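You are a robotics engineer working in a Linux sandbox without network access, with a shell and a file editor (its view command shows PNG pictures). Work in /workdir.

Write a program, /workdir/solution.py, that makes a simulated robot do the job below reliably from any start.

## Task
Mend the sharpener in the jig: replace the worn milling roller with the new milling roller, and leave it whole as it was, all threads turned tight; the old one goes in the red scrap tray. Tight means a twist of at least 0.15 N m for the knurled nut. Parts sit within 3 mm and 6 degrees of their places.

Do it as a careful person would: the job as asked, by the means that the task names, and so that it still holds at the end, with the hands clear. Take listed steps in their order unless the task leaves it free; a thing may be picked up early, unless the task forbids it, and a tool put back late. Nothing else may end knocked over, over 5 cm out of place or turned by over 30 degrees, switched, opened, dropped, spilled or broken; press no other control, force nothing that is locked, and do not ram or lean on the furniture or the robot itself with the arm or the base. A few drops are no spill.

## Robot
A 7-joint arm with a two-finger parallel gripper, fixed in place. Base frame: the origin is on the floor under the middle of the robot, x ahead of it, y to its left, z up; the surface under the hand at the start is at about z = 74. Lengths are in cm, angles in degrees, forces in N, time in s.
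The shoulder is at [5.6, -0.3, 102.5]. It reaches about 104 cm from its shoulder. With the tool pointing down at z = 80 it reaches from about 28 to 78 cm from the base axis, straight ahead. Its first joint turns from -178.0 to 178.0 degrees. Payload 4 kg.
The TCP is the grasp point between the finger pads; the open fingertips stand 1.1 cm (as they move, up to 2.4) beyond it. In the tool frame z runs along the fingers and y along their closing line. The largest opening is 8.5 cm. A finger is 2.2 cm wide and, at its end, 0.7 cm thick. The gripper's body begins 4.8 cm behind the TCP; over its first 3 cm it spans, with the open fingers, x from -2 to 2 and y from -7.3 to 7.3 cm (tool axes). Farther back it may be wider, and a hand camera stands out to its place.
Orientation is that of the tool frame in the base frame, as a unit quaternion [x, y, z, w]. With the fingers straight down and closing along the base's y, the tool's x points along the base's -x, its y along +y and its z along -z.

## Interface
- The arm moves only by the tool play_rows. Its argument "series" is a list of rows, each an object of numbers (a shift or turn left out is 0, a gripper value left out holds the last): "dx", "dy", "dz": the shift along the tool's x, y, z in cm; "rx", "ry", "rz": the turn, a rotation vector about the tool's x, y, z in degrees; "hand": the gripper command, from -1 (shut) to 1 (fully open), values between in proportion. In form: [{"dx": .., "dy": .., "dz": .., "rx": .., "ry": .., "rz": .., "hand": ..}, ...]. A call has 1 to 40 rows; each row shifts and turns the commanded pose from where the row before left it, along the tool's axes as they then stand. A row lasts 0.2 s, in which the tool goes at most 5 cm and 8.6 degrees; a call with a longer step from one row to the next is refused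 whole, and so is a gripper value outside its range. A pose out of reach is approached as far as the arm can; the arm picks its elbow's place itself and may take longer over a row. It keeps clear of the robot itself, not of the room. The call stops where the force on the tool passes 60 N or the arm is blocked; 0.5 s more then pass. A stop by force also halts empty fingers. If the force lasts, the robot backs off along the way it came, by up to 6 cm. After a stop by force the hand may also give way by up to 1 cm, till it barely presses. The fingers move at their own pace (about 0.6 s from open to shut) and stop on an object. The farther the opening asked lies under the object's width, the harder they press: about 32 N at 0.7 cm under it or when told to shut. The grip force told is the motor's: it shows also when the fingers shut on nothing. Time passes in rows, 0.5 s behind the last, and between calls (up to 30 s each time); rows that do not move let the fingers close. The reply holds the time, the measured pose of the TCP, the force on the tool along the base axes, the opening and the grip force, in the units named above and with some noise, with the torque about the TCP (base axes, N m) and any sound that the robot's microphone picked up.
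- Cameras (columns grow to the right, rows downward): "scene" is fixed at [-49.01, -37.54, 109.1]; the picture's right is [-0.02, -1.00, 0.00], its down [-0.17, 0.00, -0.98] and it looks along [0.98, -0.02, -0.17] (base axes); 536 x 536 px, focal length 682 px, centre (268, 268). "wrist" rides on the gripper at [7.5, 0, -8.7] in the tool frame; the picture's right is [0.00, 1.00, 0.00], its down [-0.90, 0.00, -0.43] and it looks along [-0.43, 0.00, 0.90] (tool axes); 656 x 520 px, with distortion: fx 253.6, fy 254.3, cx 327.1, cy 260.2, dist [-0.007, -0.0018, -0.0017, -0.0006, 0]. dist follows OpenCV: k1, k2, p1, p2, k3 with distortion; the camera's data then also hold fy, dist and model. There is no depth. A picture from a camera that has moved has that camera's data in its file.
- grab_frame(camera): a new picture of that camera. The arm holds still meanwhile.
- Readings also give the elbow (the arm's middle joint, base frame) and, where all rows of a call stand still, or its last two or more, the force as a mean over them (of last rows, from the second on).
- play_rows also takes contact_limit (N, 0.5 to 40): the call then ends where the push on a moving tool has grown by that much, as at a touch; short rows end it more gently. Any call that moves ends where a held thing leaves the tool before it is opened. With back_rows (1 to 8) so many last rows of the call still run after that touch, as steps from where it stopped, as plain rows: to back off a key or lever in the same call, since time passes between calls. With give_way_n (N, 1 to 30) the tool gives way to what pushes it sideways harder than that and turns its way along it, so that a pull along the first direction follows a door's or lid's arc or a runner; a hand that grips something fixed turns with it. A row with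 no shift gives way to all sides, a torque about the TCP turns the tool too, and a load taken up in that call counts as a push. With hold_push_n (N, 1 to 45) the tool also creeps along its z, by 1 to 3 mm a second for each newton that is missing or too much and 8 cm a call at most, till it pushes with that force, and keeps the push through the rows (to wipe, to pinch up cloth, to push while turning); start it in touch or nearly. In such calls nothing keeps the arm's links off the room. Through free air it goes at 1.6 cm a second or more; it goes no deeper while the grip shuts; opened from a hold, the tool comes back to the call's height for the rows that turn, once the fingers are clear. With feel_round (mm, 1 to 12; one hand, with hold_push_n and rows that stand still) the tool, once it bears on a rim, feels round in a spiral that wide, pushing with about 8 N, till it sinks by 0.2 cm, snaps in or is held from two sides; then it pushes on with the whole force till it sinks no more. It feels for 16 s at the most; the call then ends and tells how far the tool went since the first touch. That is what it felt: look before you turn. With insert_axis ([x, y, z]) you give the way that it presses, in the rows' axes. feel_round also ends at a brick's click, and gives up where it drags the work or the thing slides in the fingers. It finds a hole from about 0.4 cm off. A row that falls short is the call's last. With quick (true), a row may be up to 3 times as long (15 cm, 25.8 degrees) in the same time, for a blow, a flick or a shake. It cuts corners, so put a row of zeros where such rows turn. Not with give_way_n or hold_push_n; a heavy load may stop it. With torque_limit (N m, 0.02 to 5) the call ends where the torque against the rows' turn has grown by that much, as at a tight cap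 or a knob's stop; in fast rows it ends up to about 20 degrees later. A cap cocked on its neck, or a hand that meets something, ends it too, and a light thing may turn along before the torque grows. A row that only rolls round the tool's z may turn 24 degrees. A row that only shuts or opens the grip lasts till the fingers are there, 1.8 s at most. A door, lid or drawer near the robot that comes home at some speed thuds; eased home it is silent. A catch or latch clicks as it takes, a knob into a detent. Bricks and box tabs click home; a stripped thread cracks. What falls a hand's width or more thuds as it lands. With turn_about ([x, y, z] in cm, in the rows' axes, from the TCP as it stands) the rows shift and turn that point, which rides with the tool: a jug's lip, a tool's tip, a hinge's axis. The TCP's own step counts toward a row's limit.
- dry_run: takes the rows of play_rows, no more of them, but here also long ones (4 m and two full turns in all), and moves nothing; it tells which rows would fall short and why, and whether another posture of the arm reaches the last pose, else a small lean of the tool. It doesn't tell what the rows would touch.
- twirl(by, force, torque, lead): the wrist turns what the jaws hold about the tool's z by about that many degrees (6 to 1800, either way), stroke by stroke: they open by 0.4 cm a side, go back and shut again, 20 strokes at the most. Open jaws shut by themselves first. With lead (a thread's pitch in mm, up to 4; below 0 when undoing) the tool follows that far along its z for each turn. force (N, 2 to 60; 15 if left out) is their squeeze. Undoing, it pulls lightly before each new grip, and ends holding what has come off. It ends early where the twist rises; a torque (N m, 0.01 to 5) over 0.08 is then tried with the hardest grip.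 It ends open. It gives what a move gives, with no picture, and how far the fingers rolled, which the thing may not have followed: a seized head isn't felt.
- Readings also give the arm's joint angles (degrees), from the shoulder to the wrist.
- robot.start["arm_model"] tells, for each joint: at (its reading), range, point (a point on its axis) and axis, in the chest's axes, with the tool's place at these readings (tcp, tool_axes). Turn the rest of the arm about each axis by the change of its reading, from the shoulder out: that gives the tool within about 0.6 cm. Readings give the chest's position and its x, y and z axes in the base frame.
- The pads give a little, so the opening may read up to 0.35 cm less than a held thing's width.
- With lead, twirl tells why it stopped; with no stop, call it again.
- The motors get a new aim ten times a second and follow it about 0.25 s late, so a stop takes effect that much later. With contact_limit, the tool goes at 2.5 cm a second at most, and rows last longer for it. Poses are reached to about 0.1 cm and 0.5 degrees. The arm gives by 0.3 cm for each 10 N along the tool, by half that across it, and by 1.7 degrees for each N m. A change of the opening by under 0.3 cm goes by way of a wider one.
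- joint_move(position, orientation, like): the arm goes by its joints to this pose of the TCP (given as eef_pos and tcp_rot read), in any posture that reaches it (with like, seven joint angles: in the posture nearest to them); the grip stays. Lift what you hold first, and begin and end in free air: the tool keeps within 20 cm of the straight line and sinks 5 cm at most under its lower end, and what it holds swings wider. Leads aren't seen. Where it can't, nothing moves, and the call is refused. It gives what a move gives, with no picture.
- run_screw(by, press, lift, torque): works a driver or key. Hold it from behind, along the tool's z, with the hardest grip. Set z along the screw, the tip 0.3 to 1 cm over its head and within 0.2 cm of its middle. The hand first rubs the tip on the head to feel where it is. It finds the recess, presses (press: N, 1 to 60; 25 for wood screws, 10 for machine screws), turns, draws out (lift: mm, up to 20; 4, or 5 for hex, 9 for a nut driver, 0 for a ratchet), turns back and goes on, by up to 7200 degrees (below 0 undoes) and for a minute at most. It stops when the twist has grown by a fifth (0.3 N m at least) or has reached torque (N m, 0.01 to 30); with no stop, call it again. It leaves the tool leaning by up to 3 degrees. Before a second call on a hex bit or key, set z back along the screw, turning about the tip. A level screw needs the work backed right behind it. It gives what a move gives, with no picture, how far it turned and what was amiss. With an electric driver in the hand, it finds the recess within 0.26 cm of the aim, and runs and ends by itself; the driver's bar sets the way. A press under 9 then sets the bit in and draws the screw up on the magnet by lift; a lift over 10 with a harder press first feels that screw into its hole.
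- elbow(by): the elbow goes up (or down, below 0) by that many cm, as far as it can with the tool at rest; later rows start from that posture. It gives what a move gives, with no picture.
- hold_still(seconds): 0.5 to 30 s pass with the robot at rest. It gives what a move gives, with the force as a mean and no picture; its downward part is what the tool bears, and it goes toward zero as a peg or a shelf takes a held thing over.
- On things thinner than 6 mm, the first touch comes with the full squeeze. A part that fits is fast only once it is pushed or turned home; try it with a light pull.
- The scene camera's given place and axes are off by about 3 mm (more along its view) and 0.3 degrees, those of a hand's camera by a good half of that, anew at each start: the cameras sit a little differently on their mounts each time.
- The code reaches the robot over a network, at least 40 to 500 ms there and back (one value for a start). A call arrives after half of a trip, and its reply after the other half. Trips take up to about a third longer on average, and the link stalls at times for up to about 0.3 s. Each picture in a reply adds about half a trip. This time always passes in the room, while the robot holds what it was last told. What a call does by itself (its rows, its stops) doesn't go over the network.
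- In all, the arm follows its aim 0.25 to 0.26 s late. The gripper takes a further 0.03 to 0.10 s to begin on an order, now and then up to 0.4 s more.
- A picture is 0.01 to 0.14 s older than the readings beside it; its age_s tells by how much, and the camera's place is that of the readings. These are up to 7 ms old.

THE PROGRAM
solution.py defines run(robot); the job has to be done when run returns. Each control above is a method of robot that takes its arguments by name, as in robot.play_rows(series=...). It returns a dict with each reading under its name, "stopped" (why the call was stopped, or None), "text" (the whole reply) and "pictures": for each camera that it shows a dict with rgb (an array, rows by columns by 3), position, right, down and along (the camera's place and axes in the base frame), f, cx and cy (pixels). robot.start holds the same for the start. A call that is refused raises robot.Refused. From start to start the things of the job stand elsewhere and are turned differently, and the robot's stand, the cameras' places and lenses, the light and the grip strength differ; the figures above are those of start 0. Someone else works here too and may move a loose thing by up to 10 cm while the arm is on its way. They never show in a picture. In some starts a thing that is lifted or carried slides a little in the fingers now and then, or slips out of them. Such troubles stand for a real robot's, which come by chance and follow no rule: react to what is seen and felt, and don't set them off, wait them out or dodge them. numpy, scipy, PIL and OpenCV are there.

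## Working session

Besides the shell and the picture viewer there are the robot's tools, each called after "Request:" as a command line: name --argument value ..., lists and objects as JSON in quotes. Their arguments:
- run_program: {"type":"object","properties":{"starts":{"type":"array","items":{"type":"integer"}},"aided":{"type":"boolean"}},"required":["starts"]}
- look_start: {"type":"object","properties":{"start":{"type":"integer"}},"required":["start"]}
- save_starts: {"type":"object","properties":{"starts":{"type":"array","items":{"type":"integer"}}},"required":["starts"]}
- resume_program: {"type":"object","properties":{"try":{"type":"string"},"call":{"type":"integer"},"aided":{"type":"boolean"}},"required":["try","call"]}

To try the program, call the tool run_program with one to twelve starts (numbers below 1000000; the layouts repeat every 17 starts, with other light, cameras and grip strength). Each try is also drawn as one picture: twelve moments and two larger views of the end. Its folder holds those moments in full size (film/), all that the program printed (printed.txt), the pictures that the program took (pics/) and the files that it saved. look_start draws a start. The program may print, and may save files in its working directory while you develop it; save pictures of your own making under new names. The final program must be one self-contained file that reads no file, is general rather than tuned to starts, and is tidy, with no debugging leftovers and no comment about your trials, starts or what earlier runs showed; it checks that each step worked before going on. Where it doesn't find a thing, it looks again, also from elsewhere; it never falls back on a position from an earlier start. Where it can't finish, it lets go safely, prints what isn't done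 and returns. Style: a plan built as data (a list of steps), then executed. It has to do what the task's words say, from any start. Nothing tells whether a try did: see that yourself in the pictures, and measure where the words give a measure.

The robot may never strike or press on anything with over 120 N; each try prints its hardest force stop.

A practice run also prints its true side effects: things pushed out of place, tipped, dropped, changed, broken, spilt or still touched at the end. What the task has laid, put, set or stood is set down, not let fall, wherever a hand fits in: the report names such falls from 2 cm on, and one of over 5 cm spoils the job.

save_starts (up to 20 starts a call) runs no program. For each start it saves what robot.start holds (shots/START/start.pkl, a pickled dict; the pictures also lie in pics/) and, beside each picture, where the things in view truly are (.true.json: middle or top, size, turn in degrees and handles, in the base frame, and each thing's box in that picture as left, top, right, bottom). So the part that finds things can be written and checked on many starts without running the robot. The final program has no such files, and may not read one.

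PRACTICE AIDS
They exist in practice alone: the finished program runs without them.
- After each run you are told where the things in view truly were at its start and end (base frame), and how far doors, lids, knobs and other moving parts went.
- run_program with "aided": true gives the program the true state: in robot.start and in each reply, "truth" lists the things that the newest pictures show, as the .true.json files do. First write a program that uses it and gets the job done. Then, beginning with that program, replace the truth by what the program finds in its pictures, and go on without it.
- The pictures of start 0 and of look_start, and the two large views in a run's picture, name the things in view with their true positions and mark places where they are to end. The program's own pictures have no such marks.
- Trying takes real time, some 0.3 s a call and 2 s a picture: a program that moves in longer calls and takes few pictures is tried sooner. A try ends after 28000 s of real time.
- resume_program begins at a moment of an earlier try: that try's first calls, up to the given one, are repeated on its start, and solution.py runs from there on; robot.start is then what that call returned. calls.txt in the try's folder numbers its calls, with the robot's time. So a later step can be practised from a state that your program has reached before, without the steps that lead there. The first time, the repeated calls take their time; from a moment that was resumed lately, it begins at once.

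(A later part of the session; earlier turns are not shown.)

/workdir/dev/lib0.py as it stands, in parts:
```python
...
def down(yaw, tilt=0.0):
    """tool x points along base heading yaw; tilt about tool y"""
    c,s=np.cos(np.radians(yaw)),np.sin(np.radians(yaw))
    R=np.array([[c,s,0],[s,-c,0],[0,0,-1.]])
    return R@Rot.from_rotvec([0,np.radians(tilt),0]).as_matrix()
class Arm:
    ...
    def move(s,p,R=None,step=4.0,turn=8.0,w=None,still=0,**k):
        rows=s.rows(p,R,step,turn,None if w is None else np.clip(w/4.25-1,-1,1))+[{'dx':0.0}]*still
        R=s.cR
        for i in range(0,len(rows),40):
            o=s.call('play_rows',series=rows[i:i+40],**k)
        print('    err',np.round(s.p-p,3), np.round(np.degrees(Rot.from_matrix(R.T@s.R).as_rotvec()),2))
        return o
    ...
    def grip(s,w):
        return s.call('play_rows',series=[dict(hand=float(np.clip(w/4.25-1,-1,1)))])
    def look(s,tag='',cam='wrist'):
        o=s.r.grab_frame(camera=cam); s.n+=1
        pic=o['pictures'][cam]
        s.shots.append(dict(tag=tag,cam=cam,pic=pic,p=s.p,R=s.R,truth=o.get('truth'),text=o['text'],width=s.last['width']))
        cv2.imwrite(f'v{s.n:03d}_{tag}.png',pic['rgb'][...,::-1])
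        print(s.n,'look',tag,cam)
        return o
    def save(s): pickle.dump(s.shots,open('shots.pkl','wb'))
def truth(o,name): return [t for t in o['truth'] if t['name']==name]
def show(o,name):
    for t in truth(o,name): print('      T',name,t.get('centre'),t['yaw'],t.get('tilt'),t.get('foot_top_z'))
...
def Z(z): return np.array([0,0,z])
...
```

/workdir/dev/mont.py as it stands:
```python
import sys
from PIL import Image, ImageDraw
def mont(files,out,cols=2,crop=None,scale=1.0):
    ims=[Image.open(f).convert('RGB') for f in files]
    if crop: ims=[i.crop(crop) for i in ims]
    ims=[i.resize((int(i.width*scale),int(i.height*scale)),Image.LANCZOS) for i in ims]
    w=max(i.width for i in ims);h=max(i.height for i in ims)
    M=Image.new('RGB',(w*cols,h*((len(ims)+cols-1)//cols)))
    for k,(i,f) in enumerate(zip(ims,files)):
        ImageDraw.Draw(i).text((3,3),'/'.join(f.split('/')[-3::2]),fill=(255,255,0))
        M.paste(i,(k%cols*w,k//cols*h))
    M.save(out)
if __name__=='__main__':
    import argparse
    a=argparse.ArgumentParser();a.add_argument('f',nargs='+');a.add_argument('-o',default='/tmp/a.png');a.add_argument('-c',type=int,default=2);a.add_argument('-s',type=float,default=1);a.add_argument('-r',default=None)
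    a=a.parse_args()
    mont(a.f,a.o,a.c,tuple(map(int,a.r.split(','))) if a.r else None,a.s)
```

```bash
cd /workdir/runs; cat > /workdir/dev/pp.sh <<'EOF'
#!/bin/bash
sed -e 's/play_rows//; s/grasp_force/gf/; s/joint angles: \[[^]]*\]//; s/time_s: //; s/eef_pos: //; s/ {} |//' "$@" | cut -c1-300
EOF
chmod +x /workdir/dev/pp.sh; d=$(ls -d * | tail -1); /workdir/dev/pp.sh $d/printed.txt | grep -v '    err' | awk '/contact_limit|look|  T |hold_still|STOP/ || /gf: [1-9][0-9]/ && /width: [45]/ || /gf: [1-9][0-9]/ && /width: 1/'; ls $d
```

```text
2 look v180 wrist
5 look empty1.4 wrist
6  {'contact_limit': 2} | 9.7 [50.92, -26.92, 76.43] force: [0.0, 0.2, 0.4] torque: [0.01, -0.01, 0.03] width: 1.35 gf: 0.1  stopped in row 18: the force on the tool changed by as much as was asked; the commanded pose now lies on the row's line, as far along as the tool got yaw 225.2 STOP:stopped in
7 hold_still {'seconds': 0.5} | 10.8 [50.92, -26.92, 76.43] force: [-0.3, 1.0, 0.8] mean force: [0.06, -0.01, 0.02] torque: [0.04, -0.01, 0.0] width: 1.35 gf: 0.0  yaw 225.2 
9 look empty2.5 wrist
10  {'contact_limit': 2} | 16.3 [50.89, -26.88, 76.39] force: [0.2, -0.1, -1.0] torque: [-0.01, 0.03, 0.02] width: 2.44 gf: 0.1  stopped in row 18: the force on the tool changed by as much as was asked; the commanded pose now lies on the row's line, as far along as the tool got yaw 225.2 STOP:stoppe
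11 hold_still {'seconds': 0.5} | 17.3 [50.89, -26.88, 76.39] force: [0.6, -1.0, 0.1] mean force: [0.37, -0.19, 0.07] torque: [0.0, -0.01, -0.01] width: 2.44 gf: 0.1  yaw 225.2 
13 look empty5.8 wrist
14  {'contact_limit': 2} | 23.3 [50.94, -26.88, 75.91] force: [-0.2, 0.3, 0.8] torque: [0.0, 0.01, 0.04] width: 5.86 gf: 0.6  stopped in row 23: the force on the tool changed by as much as was asked; the commanded pose now lies on the row's line, as far along as the tool got yaw 225.2 STOP:stopped i
15 hold_still {'seconds': 0.5} | 24.4 [50.94, -26.88, 75.91] force: [-0.8, 1.0, 0.7] mean force: [-0.28, -0.01, 0.26] torque: [0.02, 0.01, 0.01] width: 5.86 gf: 0.2  yaw 225.2 
17 look empty7.5 wrist
18  {'contact_limit': 2} | 32.1 [50.95, -26.87, 75.46] force: [-0.9, 0.0, 1.1] torque: [0.0, -0.01, -0.01] width: 7.57 gf: 0.2  stopped in row 29: the force on the tool changed by as much as was asked; the commanded pose now lies on the row's line, as far along as the tool got yaw 225.2 STOP:stopped
19 hold_still {'seconds': 0.5} | 33.2 [50.95, -26.87, 75.47] force: [-0.4, -0.8, 0.3] mean force: [-0.1, -0.1, 0.35] torque: [0.04, 0.02, -0.03] width: 7.57 gf: 0.0  yaw 225.2 
22 look nut wrist
23  {'contact_limit': 5} | 39.5 [36.65, -40.96, 90.63] force: [0.0, 0.2, -0.2] torque: [0.01, 0.0, -0.04] width: 3.55 gf: 0.1  yaw 149.8 
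50  {'contact_limit': 4} | 113.5 [36.71, -40.97, 91.2] force: [-0.6, -2.3, -0.1] torque: [-0.03, 0.01, 0.03] width: 2.48 gf: 28.3  stopped in row 5: the force on the tool changed by as much as was asked; the commanded pose now lies on the row's line, as far along as the tool got yaw 77.7 STOP:stoppe
56  {'contact_limit': 4} | 128.4 [36.81, -40.94, 91.75] force: [0.4, -0.3, -0.2] torque: [-0.02, -0.01, 0.01] width: 2.47 gf: 28.3  yaw 77.7 
59 look off wrist
      T knurled nut [42.4, -35.3, 88.3] -135.0 0 [87.1, 89.5]
      T knurled nut [36.8, -41.1, 92.3] 154.0 0 [91.1, 93.5]
62  {'contact_limit': 3} | 139.4 [40.15, -20.44, 77.52] force: [-0.4, -1.0, -0.2] torque: [0.01, 0.02, 0.0] width: 2.47 gf: 28.6  stopped in row 13: the force on the tool changed by as much as was asked; the commanded pose now lies on the row's line, as far along as the tool got yaw 224.9 STOP:stopp
65 look parked wrist
      T knurled nut [42.4, -35.3, 88.3] -135.0 0 [87.1, 89.5]
      T knurled nut [40.1, -20.5, 75.2] 153.0 0 [74.0, 76.4]
68 look nut wrist
69  {'contact_limit': 5} | 147.2 [42.51, -35.33, 90.89] force: [-0.4, 0.2, -0.1] torque: [0.0, 0.0, -0.02] width: 3.49 gf: 0.0  yaw 150.3 
96  {'contact_limit': 4} | 220.8 [42.5, -35.38, 91.41] force: [-0.9, 1.5, -0.8] torque: [0.03, 0.0, 0.02] width: 2.48 gf: 28.7  stopped in row 4: the force on the tool changed by as much as was asked; the commanded pose now lies on the row's line, as far along as the tool got yaw 78.1 STOP:stopped i
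102  {'contact_limit': 4} | 234.4 [42.4, -35.4, 91.68] force: [0.4, -0.9, -0.1] torque: [-0.01, 0.02, 0.01] width: 2.5 gf: 28.9  yaw 78.1 
105 look off wrist
      T knurled nut [42.6, -35.4, 92.3] 153.0 0 [91.1, 93.6]
      T knurled nut [40.1, -20.5, 75.2] 153.0 0 [74.0, 76.4]
108  {'contact_limit': 3} | 245.3 [45.24, -15.51, 77.54] force: [-0.1, -0.4, 0.5] torque: [0.0, 0.01, -0.01] width: 2.5 gf: 28.9  stopped in row 14: the force on the tool changed by as much as was asked; the commanded pose now lies on the row's line, as far along as the tool got yaw 225.4 STOP:stopp
111 look parked wrist
      T knurled nut [45.2, -15.5, 75.2] 153.0 0 [74.0, 76.4]
      T knurled nut [40.1, -20.5, 75.2] 153.0 0 [74.0, 76.4]
114 look before wrist
115  {'contact_limit': 5} | 253.0 [39.48, -38.16, 87.67] force: [0.0, 0.2, 0.2] torque: [0.01, 0.0, 0.02] width: 7.49 gf: 0.0  yaw 225.0 
116  254.0 [39.53, -38.23, 87.83] force: [0.2, -0.5, 2.3] mean force: [0.36, -0.44, 1.03] torque: [0.06, 0.1, -0.01] width: 5.82 gf: 30.7  yaw 224.9 
117 look held wrist
118  {'contact_limit': 10} | 256.4 [39.47, -38.25, 92.22] force: [-0.4, 0.8, -0.7] torque: [-0.01, 0.01, -0.01] width: 5.82 gf: 30.5  yaw 224.9 
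119 look lifted wrist
      T sharpener top [39.6, -38.2, 91.4] -135.0 0 [90.1, 92.7]
120 look sc scene
121  258.2 [48.93, -24.74, 92.83] force: [-0.4, -0.2, -1.2] torque: [0.04, -0.03, 0.02] width: 5.82 gf: 30.3  yaw 224.9 
122  259.7 [48.87, -24.89, 77.15] force: [0.2, 0.5, -0.5] torque: [0.0, -0.01, 0.01] width: 5.82 gf: 30.4  yaw 224.9 
123  {'contact_limit': 3} | 262.6 [48.76, -24.81, 76.16] force: [0.5, -0.2, 0.6] torque: [0.04, -0.03, 0.02] width: 5.82 gf: 30.1  stopped in row 12: the force on the tool changed by as much as was asked; the commanded pose now lies on the row's line, as far along as the tool got yaw 224.9 STOP:stop
126 look parked wrist
      T sharpener top [48.8, -24.7, 75.3] -135.0 0 [74.0, 76.6]
129 look before wrist
130  {'contact_limit': 5} | 270.5 [39.59, -38.08, 86.96] force: [0.7, 0.6, -0.2] torque: [0.02, 0.02, 0.01] width: 7.57 gf: 0.1  yaw 224.9 
131  271.4 [39.61, -38.09, 86.97] force: [1.1, -0.8, -0.5] mean force: [0.18, -0.49, 0.09] torque: [0.0, 0.0, 0.0] width: 5.8 gf: 26.9  yaw 224.9 
132 look held wrist
133  {'contact_limit': 10} | 273.9 [39.57, -38.19, 91.5] force: [-0.2, -0.1, 0.0] torque: [0.02, 0.0, 0.03] width: 5.8 gf: 26.8  yaw 224.9 
134 look lifted wrist
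      T ring gear [39.6, -38.2, 89.8] -135.0 0 [89.4, 90.2]
135 look sc scene
136  276.1 [55.89, -31.72, 92.94] force: [0.3, 0.6, -1.0] torque: [0.02, 0.0, -0.01] width: 4.85 gf: 0.0  heard: thud stopped in row 5: the held thing left the tool; the commanded pose is now the measured one yaw 224.9 STOP:stopped in row 5: the held thing left the tool; the commanded pose is now th
138  {'contact_limit': 3} | 278.6 [55.81, -31.75, 77.56] force: [1.6, -0.6, 1.7] torque: [0.01, 0.05, 0.02] width: 4.83 gf: 0.0  stopped in row 3: the force on the tool changed by as much as was asked; the commanded pose now lies on the row's line, as far along as the tool got yaw 224.9 STOP:stopped
141 look parked wrist
      T ring gear [51.1, -30.7, 75.3] -167.0 10 [74.0, 76.5]
144 look open225 wrist
146 look open135 wrist
147  {'contact_limit': 5} | 288.2 [38.79, -37.42, 87.46] force: [0.1, 0.4, -0.7] torque: [-0.01, -0.04, 0.02] width: 3.04 gf: 0.0  yaw 134.8 
148  289.2 [38.8, -37.4, 87.44] force: [0.6, 0.7, 0.7] mean force: [0.22, 0.42, 0.18] torque: [0.02, -0.04, -0.01] width: 1.41 gf: 31.1  yaw 134.9 
149 look heldr wrist
150  {'contact_limit': 10} | 292.7 [38.8, -37.45, 94.5] force: [0.3, -0.5, -0.2] torque: [-0.02, -0.01, 0.0] width: 1.41 gf: 30.4  yaw 134.8 
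151 look liftedr wrist
      T worn milling roller [38.8, -37.4, 90.7] -135.0 1 [87.8, 93.6]
152 look sc scene
153  293.8 [43.82, -42.46, 94.74] force: [-0.3, -0.5, -1.3] torque: [0.0, -0.02, -0.04] width: 1.41 gf: 30.4  yaw 134.8 
154 look inside wrist
calls.txt
film
film.png
pics
printed.txt
shots.pkl
solution.py
v002_v180.png
v005_empty1.4.png
v009_empty2.5.png
v013_empty5.8.png
v017_empty7.5.png
v022_nut.png
v059_off.png
v065_parked.png
v068_nut.png
v105_off.png
v111_parked.png
v114_before.png
v117_held.png
v119_lifted.png
v120_sc.png
v126_parked.png
v129_before.png
v132_held.png
v134_lifted.png
v135_sc.png
v141_parked.png
v144_open225.png
v146_open135.png
v149_heldr.png
v151_liftedr.png
v152_sc.png
v154_inside.png
```

```bash
cd /workdir/runs/005_start0; python3 /workdir/dev/mont.py v059_off.png v111_parked.png v114_before.png v117_held.png v129_before.png v132_held.png v134_lifted.png v141_parked.png v144_open225.png v146_open135.png v151_liftedr.png v154_inside.png -r 178,180,478,430 -s 1.6 -c 4; python3 /workdir/dev/mont.py v120_sc.png v135_sc.png v152_sc.png -r 170,180,350,440 -s 3 -c 3 -o /tmp/b.png; grep -A1 -E '^13[5-8] ' printed.txt | cut -c1-500
```

```text
135 look sc scene
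136 play_rows {} | time_s: 276.1 eef_pos: [55.89, -31.72, 92.94] force: [0.3, 0.6, -1.0] torque: [0.02, 0.0, -0.01] width: 4.85 grasp_force: 0.0 joint angles: [-4.0, 58.0, 73.3, 64.9, -54.1, 90.1, -70.9] heard: thud stopped in row 5: the held thing left the tool; the commanded pose is now the measured one yaw 224.9 STOP:stopped in row 5: the held thing left the tool; the commanded pose is now the measured one
    err [ 0.027  0.116 -0.06 ] [0.17 0.19 0.08]
137 play_rows {} | time_s: 277.5 eef_pos: [55.86, -31.72, 77.53] force: [1.0, -0.1, 6.9] torque: [0.1, 0.15, 0.0] width: 4.89 grasp_force: 0.8 joint angles: [-3.4, 69.0, 67.2, 74.7, -62.8, 75.2, -64.8] yaw 225.0 
    err [-0.003  0.116  0.421] [-0.11 -0.04 -0.11]
138 play_rows {'contact_limit': 3} | time_s: 278.6 eef_pos: [55.81, -31.75, 77.56] force: [1.6, -0.6, 1.7] torque: [0.01, 0.05, 0.02] width: 4.83 grasp_force: 0.0 joint angles: [-3.5, 68.9, 67.2, 74.6, -62.6, 75.2, -65.0] stopped in row 3: the force on the tool changed by as much as was asked; the commanded pose now lies on the row's line, as far along as the tool got yaw 224.9 STOP:stopped in row 3: the force on the tool changed by as much as was asked; the commanded pose now lies on the row's 
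    err [-0.053  0.086  1.951] [-0.15  0.06 -0.  ]
```

View /tmp/a.png

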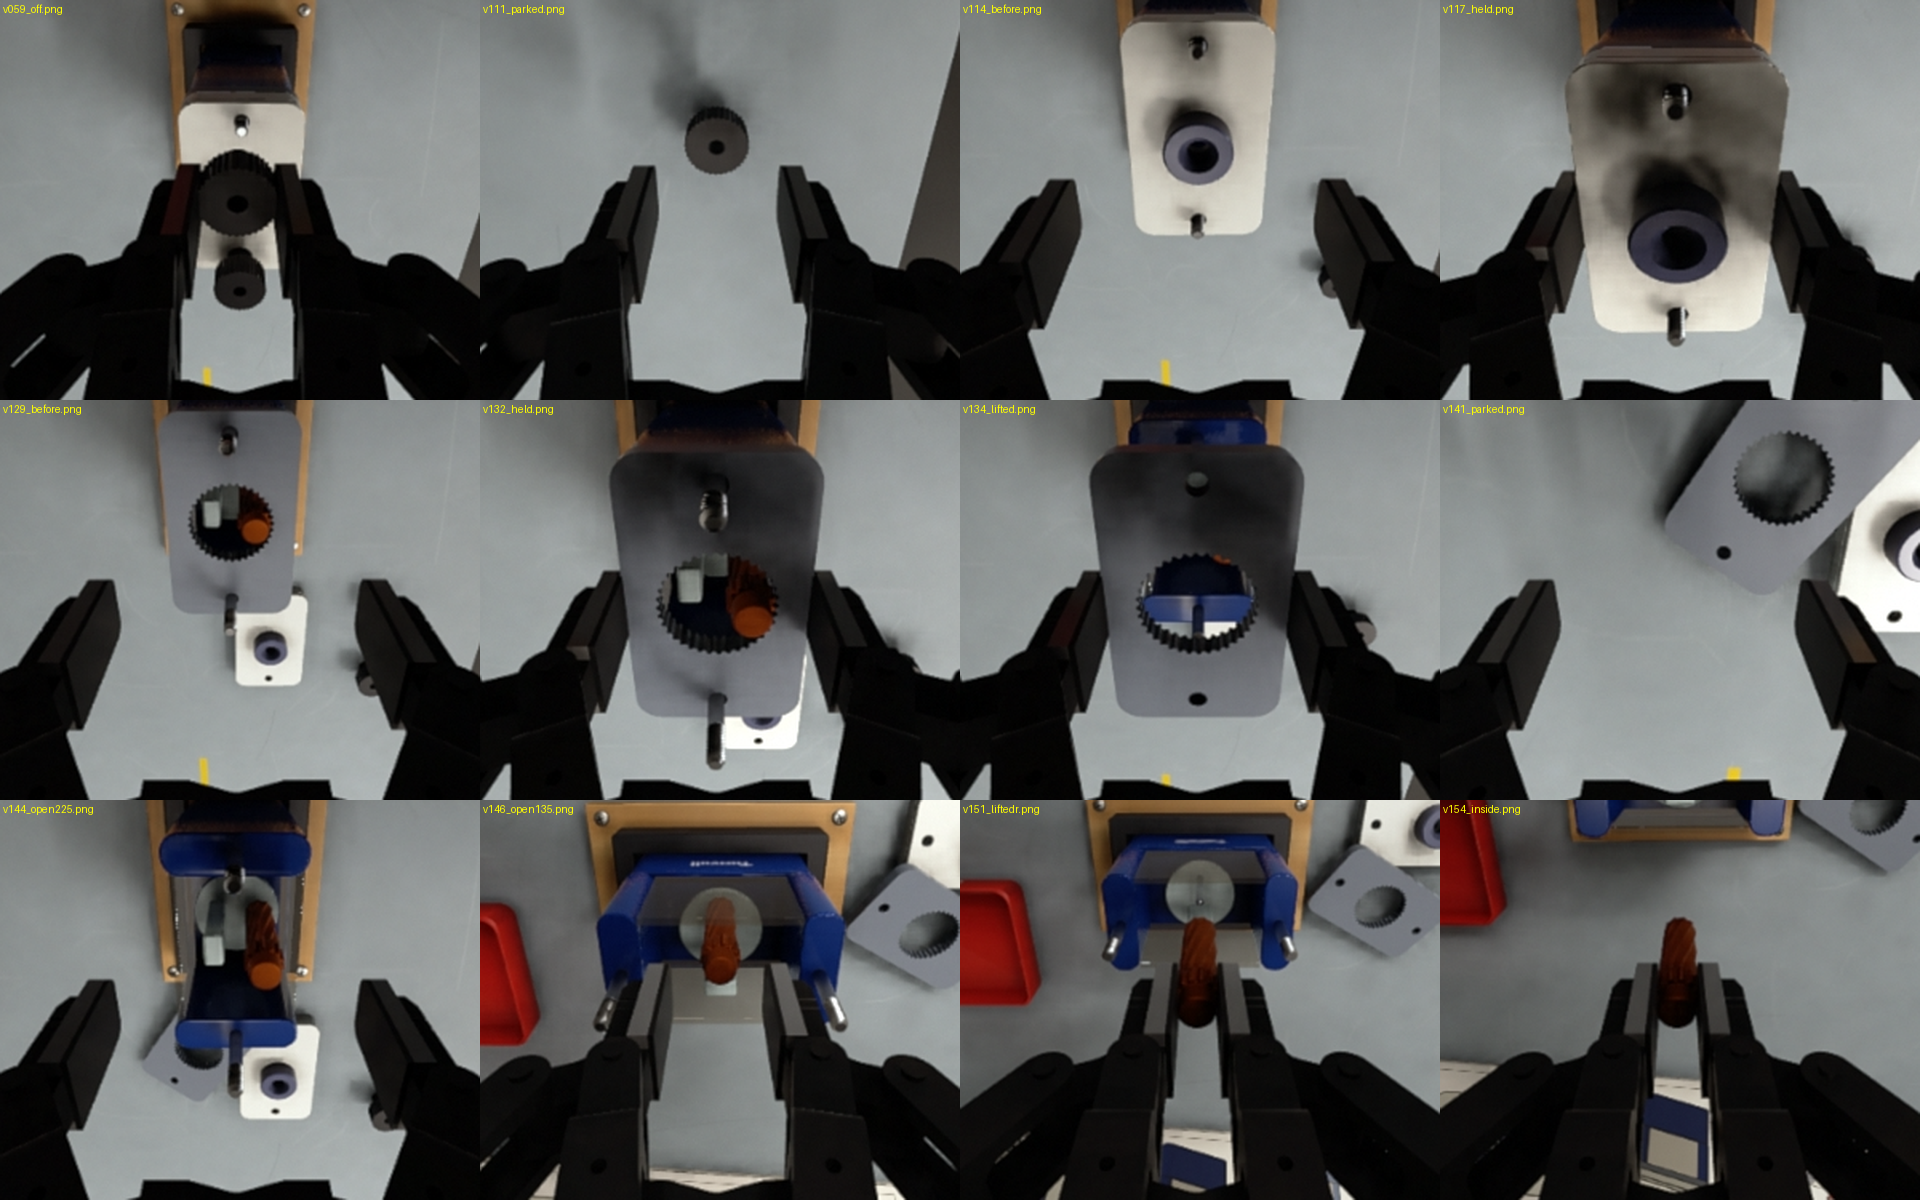

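View /tmp/b.png

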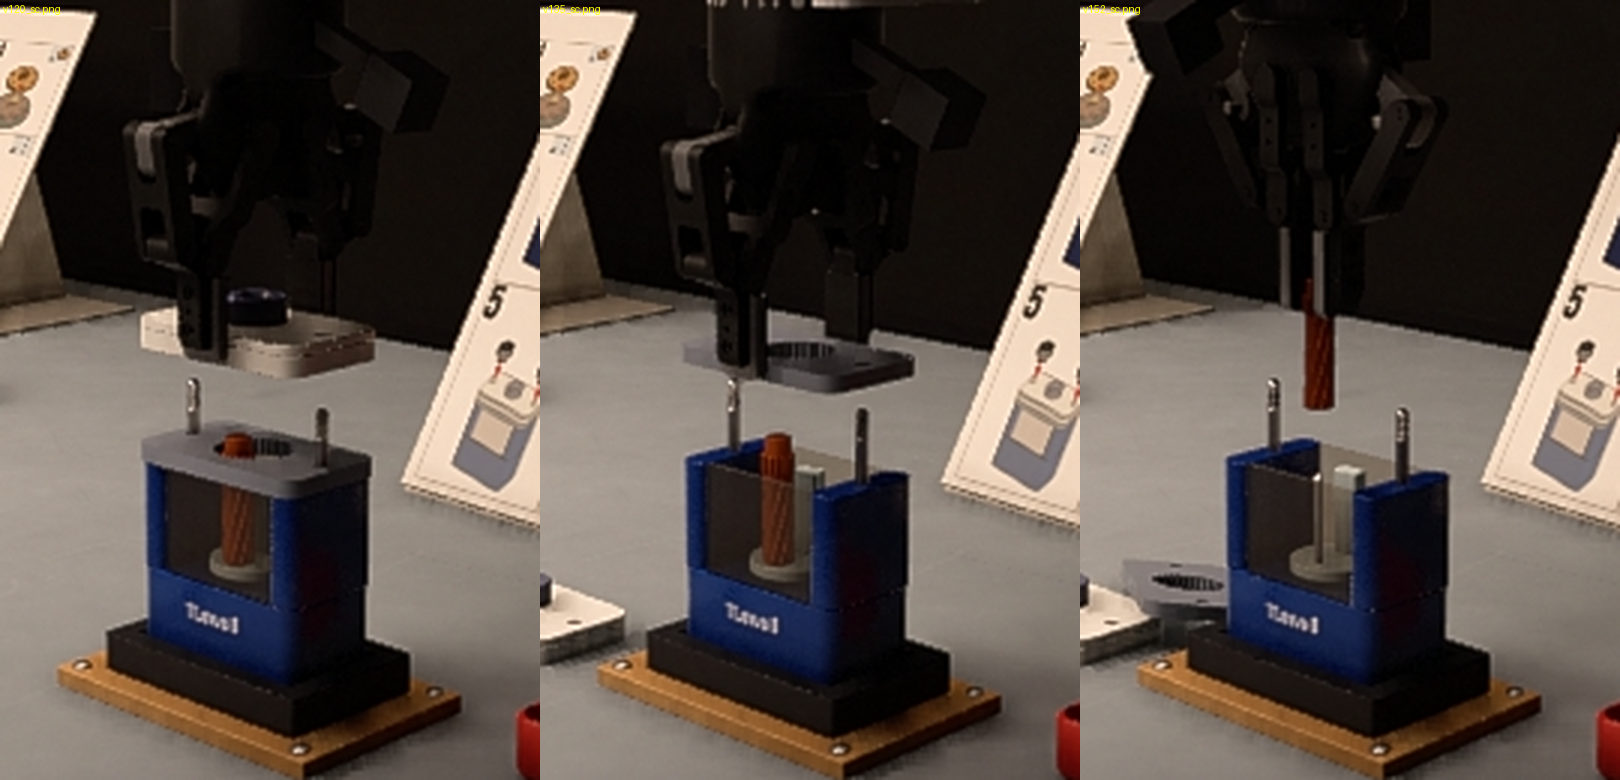

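```bash
cd /workdir && cat dev/lib0.py - > solution.py <<'EOF'
def run(robot):
    a=Arm(robot)
    t0=time.time()
    c=np.array(truth(robot.start,'sharpener top')[0]['centre']); c[2]=0
    a.move(c+3*F+Z(106),down(140),still=1); o=a.look('survey')
    h=np.array(truth(o,'new milling roller')[0]['centre']); h[2]=0
    a.move(c+Z(94),down(140),still=1); a.look('cal')
    a.move(c+Z(94),down(225,-15),still=1); a.look('cal')
    a.move(c+Z(94),down(310,10),still=1); a.look('cal')
    a.move(c+4*U+Z(93),down(225),still=1); a.look('cal')
    a.move(c+4*U+Z(95),down(225))
    a.move(h+Z(95),down(225))
    a.move(h+Z(87),down(225),w=5,still=1); o=a.look('new')
    h=np.array(truth(o,'new milling roller')[0]['centre']); h[2]=0
    a.move(h+Z(86),down(150),w=4,still=1); o=a.look('new')
    a.move(h+Z(79.75+2.43),step=1,contact_limit=5)
    a.grip(0.4); o=a.look('held'); show(o,'new milling roller')
    for i in range(4):
        a.move(h+Z(85),step=0.5)
        o=a.move(h+Z(96))
        if not o['stopped']: o=a.move(c-16*U+Z(96),down(200))
        if not o['stopped']: o=a.move(h+Z(96),down(150))
        if not o['stopped']: o=a.move(h+Z(85))
        stop=o['stopped']
        o=a.look('held'); show(o,'new milling roller'); print(a.p)
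        if stop:
            a.move(c+3*F+Z(106),down(140),w=8.5,still=1); o=a.look('survey'); show(o,'new milling roller')
            break
        hh=truth(o,'roller holder'); show(o,'roller holder')
        o=a.move(h+Z(82.0),step=0.1,contact_limit=4)
    print('real',time.time()-t0)
    a.save()
EOF
```

```text
(no output)
```

Request:
run_program --starts '[0,1,2,3,4,5,6,7,8,9,10,11]' --aided true

```text
start 0: the program ran to its end; ended at 76 s after 47 calls; force stops 0; side effects: sm roller is still touched; picture: runs/006_start0/film.png
truly, at the start (base frame, cm): new milling roller middle [18.8, -51.5, 78.3], turned -140.0 degrees; ring gear middle [39.6, -38.2, 85.3], turned -135.0 degrees; sharpener top middle [39.6, -38.2, 87.0], turned -135.0 degrees; knurled nut middle [42.4, -35.3, 88.3], turned -135.0 degrees; knurled nut middle [36.8, -41.0, 88.3], turned -135.0 degrees; worn milling roller middle [38.8, -37.4, 83.6], turned -135.0 degrees; red scrap tray top [29.7, -56.6, 74.4], turned -135.0 degrees; sharpener body middle [39.6, -38.2, 81.5], turned -135.0 degrees; roller holder middle [18.8, -51.5, 75.6], turned -140.0 degrees
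truly, at the end (base frame, cm): new milling roller middle [18.4, -51.3, 80.2], turned -137.0 degrees; ring gear middle [39.6, -38.2, 85.3], turned -135.0 degrees; sharpener top middle [39.6, -38.2, 87.0], turned -135.0 degrees; knurled nut middle [42.5, -35.4, 88.3], turned -135.0 degrees; knurled nut middle [36.8, -41.0, 88.3], turned -135.0 degrees; worn milling roller middle [38.8, -37.4, 83.6], turned -135.0 degrees; red scrap tray top [29.7, -56.6, 74.4], turned -135.0 degrees; roller holder middle [18.7, -51.4, 75.6], turned -140.0 degrees; scrap tray middle [29.7, -56.6, 75.4], turned -135.0 degrees; sharpener body middle [39.6, -38.2, 81.5], turned -135.0 degrees
4.6, 56.2, -114.2] stopped in row 14: the force on the tool changed by as much as was asked; the commanded pose now lies on the row's line, as far along as the tool got yaw 150.2 STOP:stopped in row 14: the force on the tool changed by as much as was asked; the commanded pose now lies on the row's line, as far along as the tool got
    err [-0.02  0.07  2.04] [ 0.22 -0.06 -0.2 ]
41 play_rows {} | time_s: 64.8 eef_pos: [18.85, -51.52, 84.89] force: [-0.4, -0.3, -0.2] torque: [0.01, -0.02, 0.01] width: 1.39 grasp_force: 26.0 joint angles: [-58.4, 43.3, 30.5, 85.8, -24.2, 57.5, -114.6] yaw 150.2 
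    err [ 0.05 -0.02 -0.11] [-0.11  0.03  0.  ]
42 play_rows {} | time_s: 66.1 eef_pos: [18.84, -51.42, 95.8] force: [0.0, 0.0, -0.6] torque: [0.01, 0.03, 0.02] width: 1.39 grasp_force: 26.1 joint angles: [-56.9, 36.2, 34.2, 77.0, -20.4, 72.8, -118.3] yaw 149.7 
    err [ 0.04  0.08 -0.2 ] [-0.25 -0.05  0.47]
43 play_rows {} | time_s: 69.0 eef_pos: [51.05, -27.21, 96.15] force: [0.5, 0.2, -0.6] torque: [-0.03, -0.01, -0.04] width: 1.39 grasp_force: 26.6 joint angles: [-20.2, 33.5, 19.6, 77.3, -11.9, 70.9, -119.7] yaw 199.6 
    err [ 0.136 -0.324  0.15 ] [-0.03 -0.47  0.42]
44 play_rows {} | time_s: 71.7 eef_pos: [18.88, -51.53, 95.89] force: [0.3, -0.7, -1.3] torque: [0.01, 0.02, 0.02] width: 1.39 grasp_force: 26.3 joint angles: [-57.0, 36.5, 34.7, 76.4, -21.0, 73.6, -117.8] yaw 149.9 
    err [ 0.08 -0.03 -0.11] [-0.28 -0.16  0.13]
45 play_rows {} | time_s: 72.9 eef_pos: [18.78, -51.55, 85.06] force: [-0.3, 1.3, 0.0] torque: [0.02, -0.05, -0.01] width: 1.39 grasp_force: 26.0 joint angles: [-58.6, 43.4, 30.8, 85.4, -24.8, 58.2, -114.3] yaw 149.9 
    err [-0.02 -0.05  0.06] [-0.28 -0.16  0.13]
46 look held wrist
      T new milling roller [18.5, -51.3, 81.1] -137.0 8 [78.2, 84.1]
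[ 18.78 -51.55  85.06]
      T roller holder [18.7, -51.4, 75.6] -140.0 0 [74.0, 77.2]
47 play_rows {'contact_limit': 4} | time_s: 76.2 eef_pos: [18.73, -51.52, 84.05] force: [-0.1, 0.4, -0.2] torque: [-0.01, 0.0, -0.02] width: 1.39 grasp_force: 26.2 joint angles: [-58.7, 44.1, 30.6, 86.0, -25.3, 56.9, -113.8] stopped in row 13: the force on the tool changed by as much as was asked; the commanded pose now lies on the row's line, as far along as the tool got yaw 149.9 STOP:stopped in row 13: the force on the tool changed by as much as was asked; the commanded pose now lies on the row's line, as far along as the tool got
    err [-0.07 -0.02  2.05] [-0.14 -0.08  0.13]
real 106.36440825462341

start 1: the program ran to its end; ended at 91 s after 47 calls; force stops 0; side effects: sm roller is still touched; picture: runs/006_start1/film.png
truly, at the start (base frame, cm): new milling roller middle [23.8, -54.3, 78.3], turned -102.0 degrees; ring gear middle [43.1, -41.7, 85.3], turned -135.0 degrees; sharpener top middle [43.1, -41.7, 87.0], turned -135.0 degrees; knurled nut middle [46.0, -38.9, 88.3], turned -135.0 degrees; knurled nut middle [40.3, -44.5, 88.3], turned -135.0 degrees; worn milling roller middle [42.4, -40.9, 83.6], turned -135.0 degrees; red scrap tray top [33.2, -60.1, 74.4], turned -135.0 degrees; sharpener body middle [43.1, -41.7, 81.5], turned -135.0 degrees
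truly, at the end (base frame, cm): new milling roller middle [23.7, -54.1, 78.4], turned -104.0 degrees; ring gear middle [43.1, -41.8, 85.3], turned -135.0 degrees; sharpener top middle [43.1, -41.8, 87.0], turned -135.0 degrees; knurled nut middle [46.0, -38.9, 88.3], turned -135.0 degrees; knurled nut middle [40.3, -44.6, 88.3], turned -135.0 degrees; worn milling roller middle [42.4, -41.0, 83.6], turned -135.0 degrees; red scrap tray top [33.2, -60.1, 74.4], turned -135.0 degrees; roller holder middle [24.2, -54.7, 75.6], turned -102.0 degrees; scrap tray middle [33.2, -60.1, 75.4], turned -135.0 degrees; sharpener body middle [43.1, -41.8, 81.5], turned -135.0 degrees
7.4, 77.4, -32.9, 61.9, -114.9] stopped in row 30: the force on the tool changed by as much as was asked; the commanded pose now lies on the row's line, as far along as the tool got yaw 149.9 STOP:stopped in row 30: the force on the tool changed by as much as was asked; the commanded pose now lies on the row's line, as far along as the tool got
    err [ 0.03 -0.04  0.32] [-0.09 -0.33  0.13]
41 play_rows {} | time_s: 74.0 eef_pos: [23.83, -54.35, 85.06] force: [0.2, -0.8, -0.5] torque: [-0.02, -0.04, 0.0] width: 1.35 grasp_force: 35.6 joint angles: [-52.4, 49.5, 38.4, 76.0, -31.7, 65.2, -115.9] yaw 149.9 
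    err [ 0.03 -0.05  0.06] [0. 0. 0.]
42 play_rows {} | time_s: 75.5 eef_pos: [23.78, -54.48, 96.05] force: [0.5, 0.5, -0.5] torque: [0.02, 0.01, 0.01] width: 1.35 grasp_force: 35.6 joint angles: [-52.5, 43.3, 41.4, 66.1, -27.7, 79.9, -119.7] yaw 149.9 
    err [-0.02 -0.18  0.05] [-0.11  0.03  0.  ]
43 play_rows {} | time_s: 79.0 eef_pos: [54.65, -30.39, 96.1] force: [0.4, 0.1, 0.1] torque: [0.02, -0.05, -0.01] width: 1.35 grasp_force: 35.6 joint angles: [-17.7, 41.5, 30.0, 65.2, -20.0, 78.2, -114.7] yaw 200.0 
    err [ 0.236 -0.004  0.1  ] [-0.23 -0.04 -0.04]
44 play_rows {} | time_s: 81.9 eef_pos: [23.79, -54.71, 96.11] force: [-0.2, 0.0, -0.6] torque: [-0.04, -0.04, 0.02] width: 1.35 grasp_force: 35.3 joint angles: [-52.0, 44.0, 42.6, 65.2, -28.2, 80.6, -119.4] yaw 150.1 
    err [-0.01 -0.41  0.11] [ 0.17  0.19 -0.09]
45 play_rows {} | time_s: 83.9 eef_pos: [23.76, -54.2, 84.59] force: [-1.0, 0.1, -1.2] torque: [-0.01, -0.01, 0.0] width: 1.35 grasp_force: 35.8 joint angles: [-52.1, 49.8, 38.5, 76.4, -31.5, 64.6, -115.7] yaw 150.2 
    err [-0.04  0.1  -0.41] [ 0.06  0.22 -0.2 ]
46 look held wrist
      T new milling roller [23.5, -54.1, 80.7] -104.0 10 [77.7, 83.7]
[ 23.76 -54.2   84.59]
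      T roller holder [24.1, -54.7, 75.6] -102.0 0 [74.0, 77.2]
47 play_rows {'contact_limit': 4} | time_s: 90.9 eef_pos: [23.87, -54.25, 82.3] force: [-0.2, -0.1, 0.7] torque: [-0.03, 0.01, -0.01] width: 1.35 grasp_force: 35.8 joint angles: [-52.3, 51.6, 37.7, 77.4, -32.7, 62.0, -115.0] stopped in row 30: the force on the tool changed by as much as was asked; the commanded pose now lies on the row's line, as far along as the tool got yaw 150.2 STOP:stopped in row 30: the force on the tool changed by as much as was asked; the commanded pose now lies on the row's line, as far along as the tool got
    err [0.07 0.05 0.3 ] [ 0.06  0.22 -0.2 ]
real 111.96460270881653

start 2: the program ran to its end; ended at 88 s after 47 calls; force stops 0; side effects: sm roller is still touched; picture: runs/006_start2/film.png
truly, at the start (base frame, cm): new milling roller middle [24.7, -48.4, 78.3], turned -110.0 degrees; ring gear middle [43.1, -48.8, 85.3], turned -135.0 degrees; sharpener top middle [43.1, -48.8, 87.0], turned -135.0 degrees; knurled nut middle [46.0, -46.0, 88.3], turned -135.0 degrees; knurled nut middle [40.3, -51.6, 88.3], turned -135.0 degrees; worn milling roller middle [42.4, -48.0, 83.6], turned -135.0 degrees; red scrap tray top [33.2, -67.2, 74.4], turned -135.0 degrees; roller holder middle [24.7, -48.4, 75.6], turned -110.0 degrees
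truly, at the end (base frame, cm): new milling roller middle [24.7, -48.4, 78.3], turned -108.0 degrees; ring gear middle [43.1, -48.8, 85.3], turned -135.0 degrees; sharpener top middle [43.1, -48.8, 87.0], turned -135.0 degrees; knurled nut middle [46.0, -46.0, 88.3], turned -135.0 degrees; knurled nut middle [40.3, -51.6, 88.3], turned -135.0 degrees; worn milling roller middle [42.4, -48.0, 83.6], turned -135.0 degrees; roller holder middle [24.7, -48.4, 75.6], turned -110.0 degrees; sharpener body middle [43.1, -48.8, 81.5], turned -135.0 degrees; scrap tray middle [33.2, -67.2, 75.4], turned -135.0 degrees
les: [-67.0, 41.6, 3.2, 88.5, -2.8, 50.2, -138.9] stopped in row 26: the force on the tool changed by as much as was asked; the commanded pose now lies on the row's line, as far along as the tool got yaw 149.9 STOP:stopped in row 26: the force on the tool changed by as much as was asked; the commanded pose now lies on the row's line, as far along as the tool got
    err [ 0.04 -0.02  0.76] [-0.08  0.14  0.13]
41 play_rows {} | time_s: 72.8 eef_pos: [24.73, -48.32, 84.93] force: [0.0, 0.0, -0.5] torque: [0.01, -0.01, 0.0] width: 1.35 grasp_force: 25.0 joint angles: [-66.8, 39.6, 3.7, 87.6, -3.0, 53.1, -138.8] yaw 149.9 
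    err [ 0.03  0.08 -0.07] [0. 0. 0.]
42 play_rows {} | time_s: 74.0 eef_pos: [24.69, -48.27, 96.05] force: [-0.7, 0.2, -1.1] torque: [-0.01, -0.01, 0.01] width: 1.35 grasp_force: 24.4 joint angles: [-66.5, 32.2, 4.2, 78.4, -2.4, 69.7, -139.2] yaw 149.9 
    err [-0.01  0.13  0.05] [-0.11  0.03 -0.  ]
43 play_rows {} | time_s: 77.0 eef_pos: [54.37, -37.41, 96.02] force: [0.0, 0.0, -0.6] torque: [-0.01, -0.04, 0.02] width: 1.35 grasp_force: 24.6 joint angles: [-41.7, 46.0, -9.1, 53.4, 6.4, 80.8, -125.5] yaw 200.1 
    err [-0.044  0.076  0.02 ] [ 0.06 -0.34 -0.15]
44 play_rows {} | time_s: 79.9 eef_pos: [24.82, -48.24, 96.02] force: [0.4, -0.4, -1.0] torque: [-0.01, -0.03, 0.01] width: 1.35 grasp_force: 25.2 joint angles: [-66.8, 32.0, 3.5, 78.8, -2.1, 69.1, -139.4] yaw 150.1 
    err [0.12 0.16 0.02] [-0.03 -0.11 -0.09]
45 play_rows {} | time_s: 81.9 eef_pos: [24.7, -48.2, 84.93] force: [0.7, 0.2, -1.0] torque: [0.01, -0.02, -0.03] width: 1.35 grasp_force: 25.1 joint angles: [-66.9, 39.3, 3.4, 88.2, -2.9, 52.5, -138.6] yaw 150.1 
    err [ 0.    0.2  -0.07] [-0.03 -0.11 -0.09]
46 look held wrist
      T new milling roller [24.7, -48.2, 80.5] -108.0 0 [77.6, 83.4]
[ 24.7  -48.2   84.93]
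      T roller holder [24.7, -48.4, 75.6] -110.0 0 [74.0, 77.2]
47 play_rows {'contact_limit': 4} | time_s: 87.8 eef_pos: [24.7, -48.39, 82.75] force: [-0.2, 0.6, 1.5] torque: [0.0, -0.01, 0.0] width: 1.35 grasp_force: 24.5 joint angles: [-66.9, 41.4, 3.7, 88.9, -3.4, 49.8, -138.0] stopped in row 26: the force on the tool changed by as much as was asked; the commanded pose now lies on the row's line, as far along as the tool got yaw 150.1 STOP:stopped in row 26: the force on the tool changed by as much as was asked; the commanded pose now lies on the row's line, as far along as the tool got
    err [0.   0.01 0.75] [-0.14 -0.08 -0.09]
real 120.18227362632751

start 3: the program ran to its end; ended at 96 s after 47 calls; force stops 0; side effects: sm roller is still touched; picture: runs/006_start3/film.png
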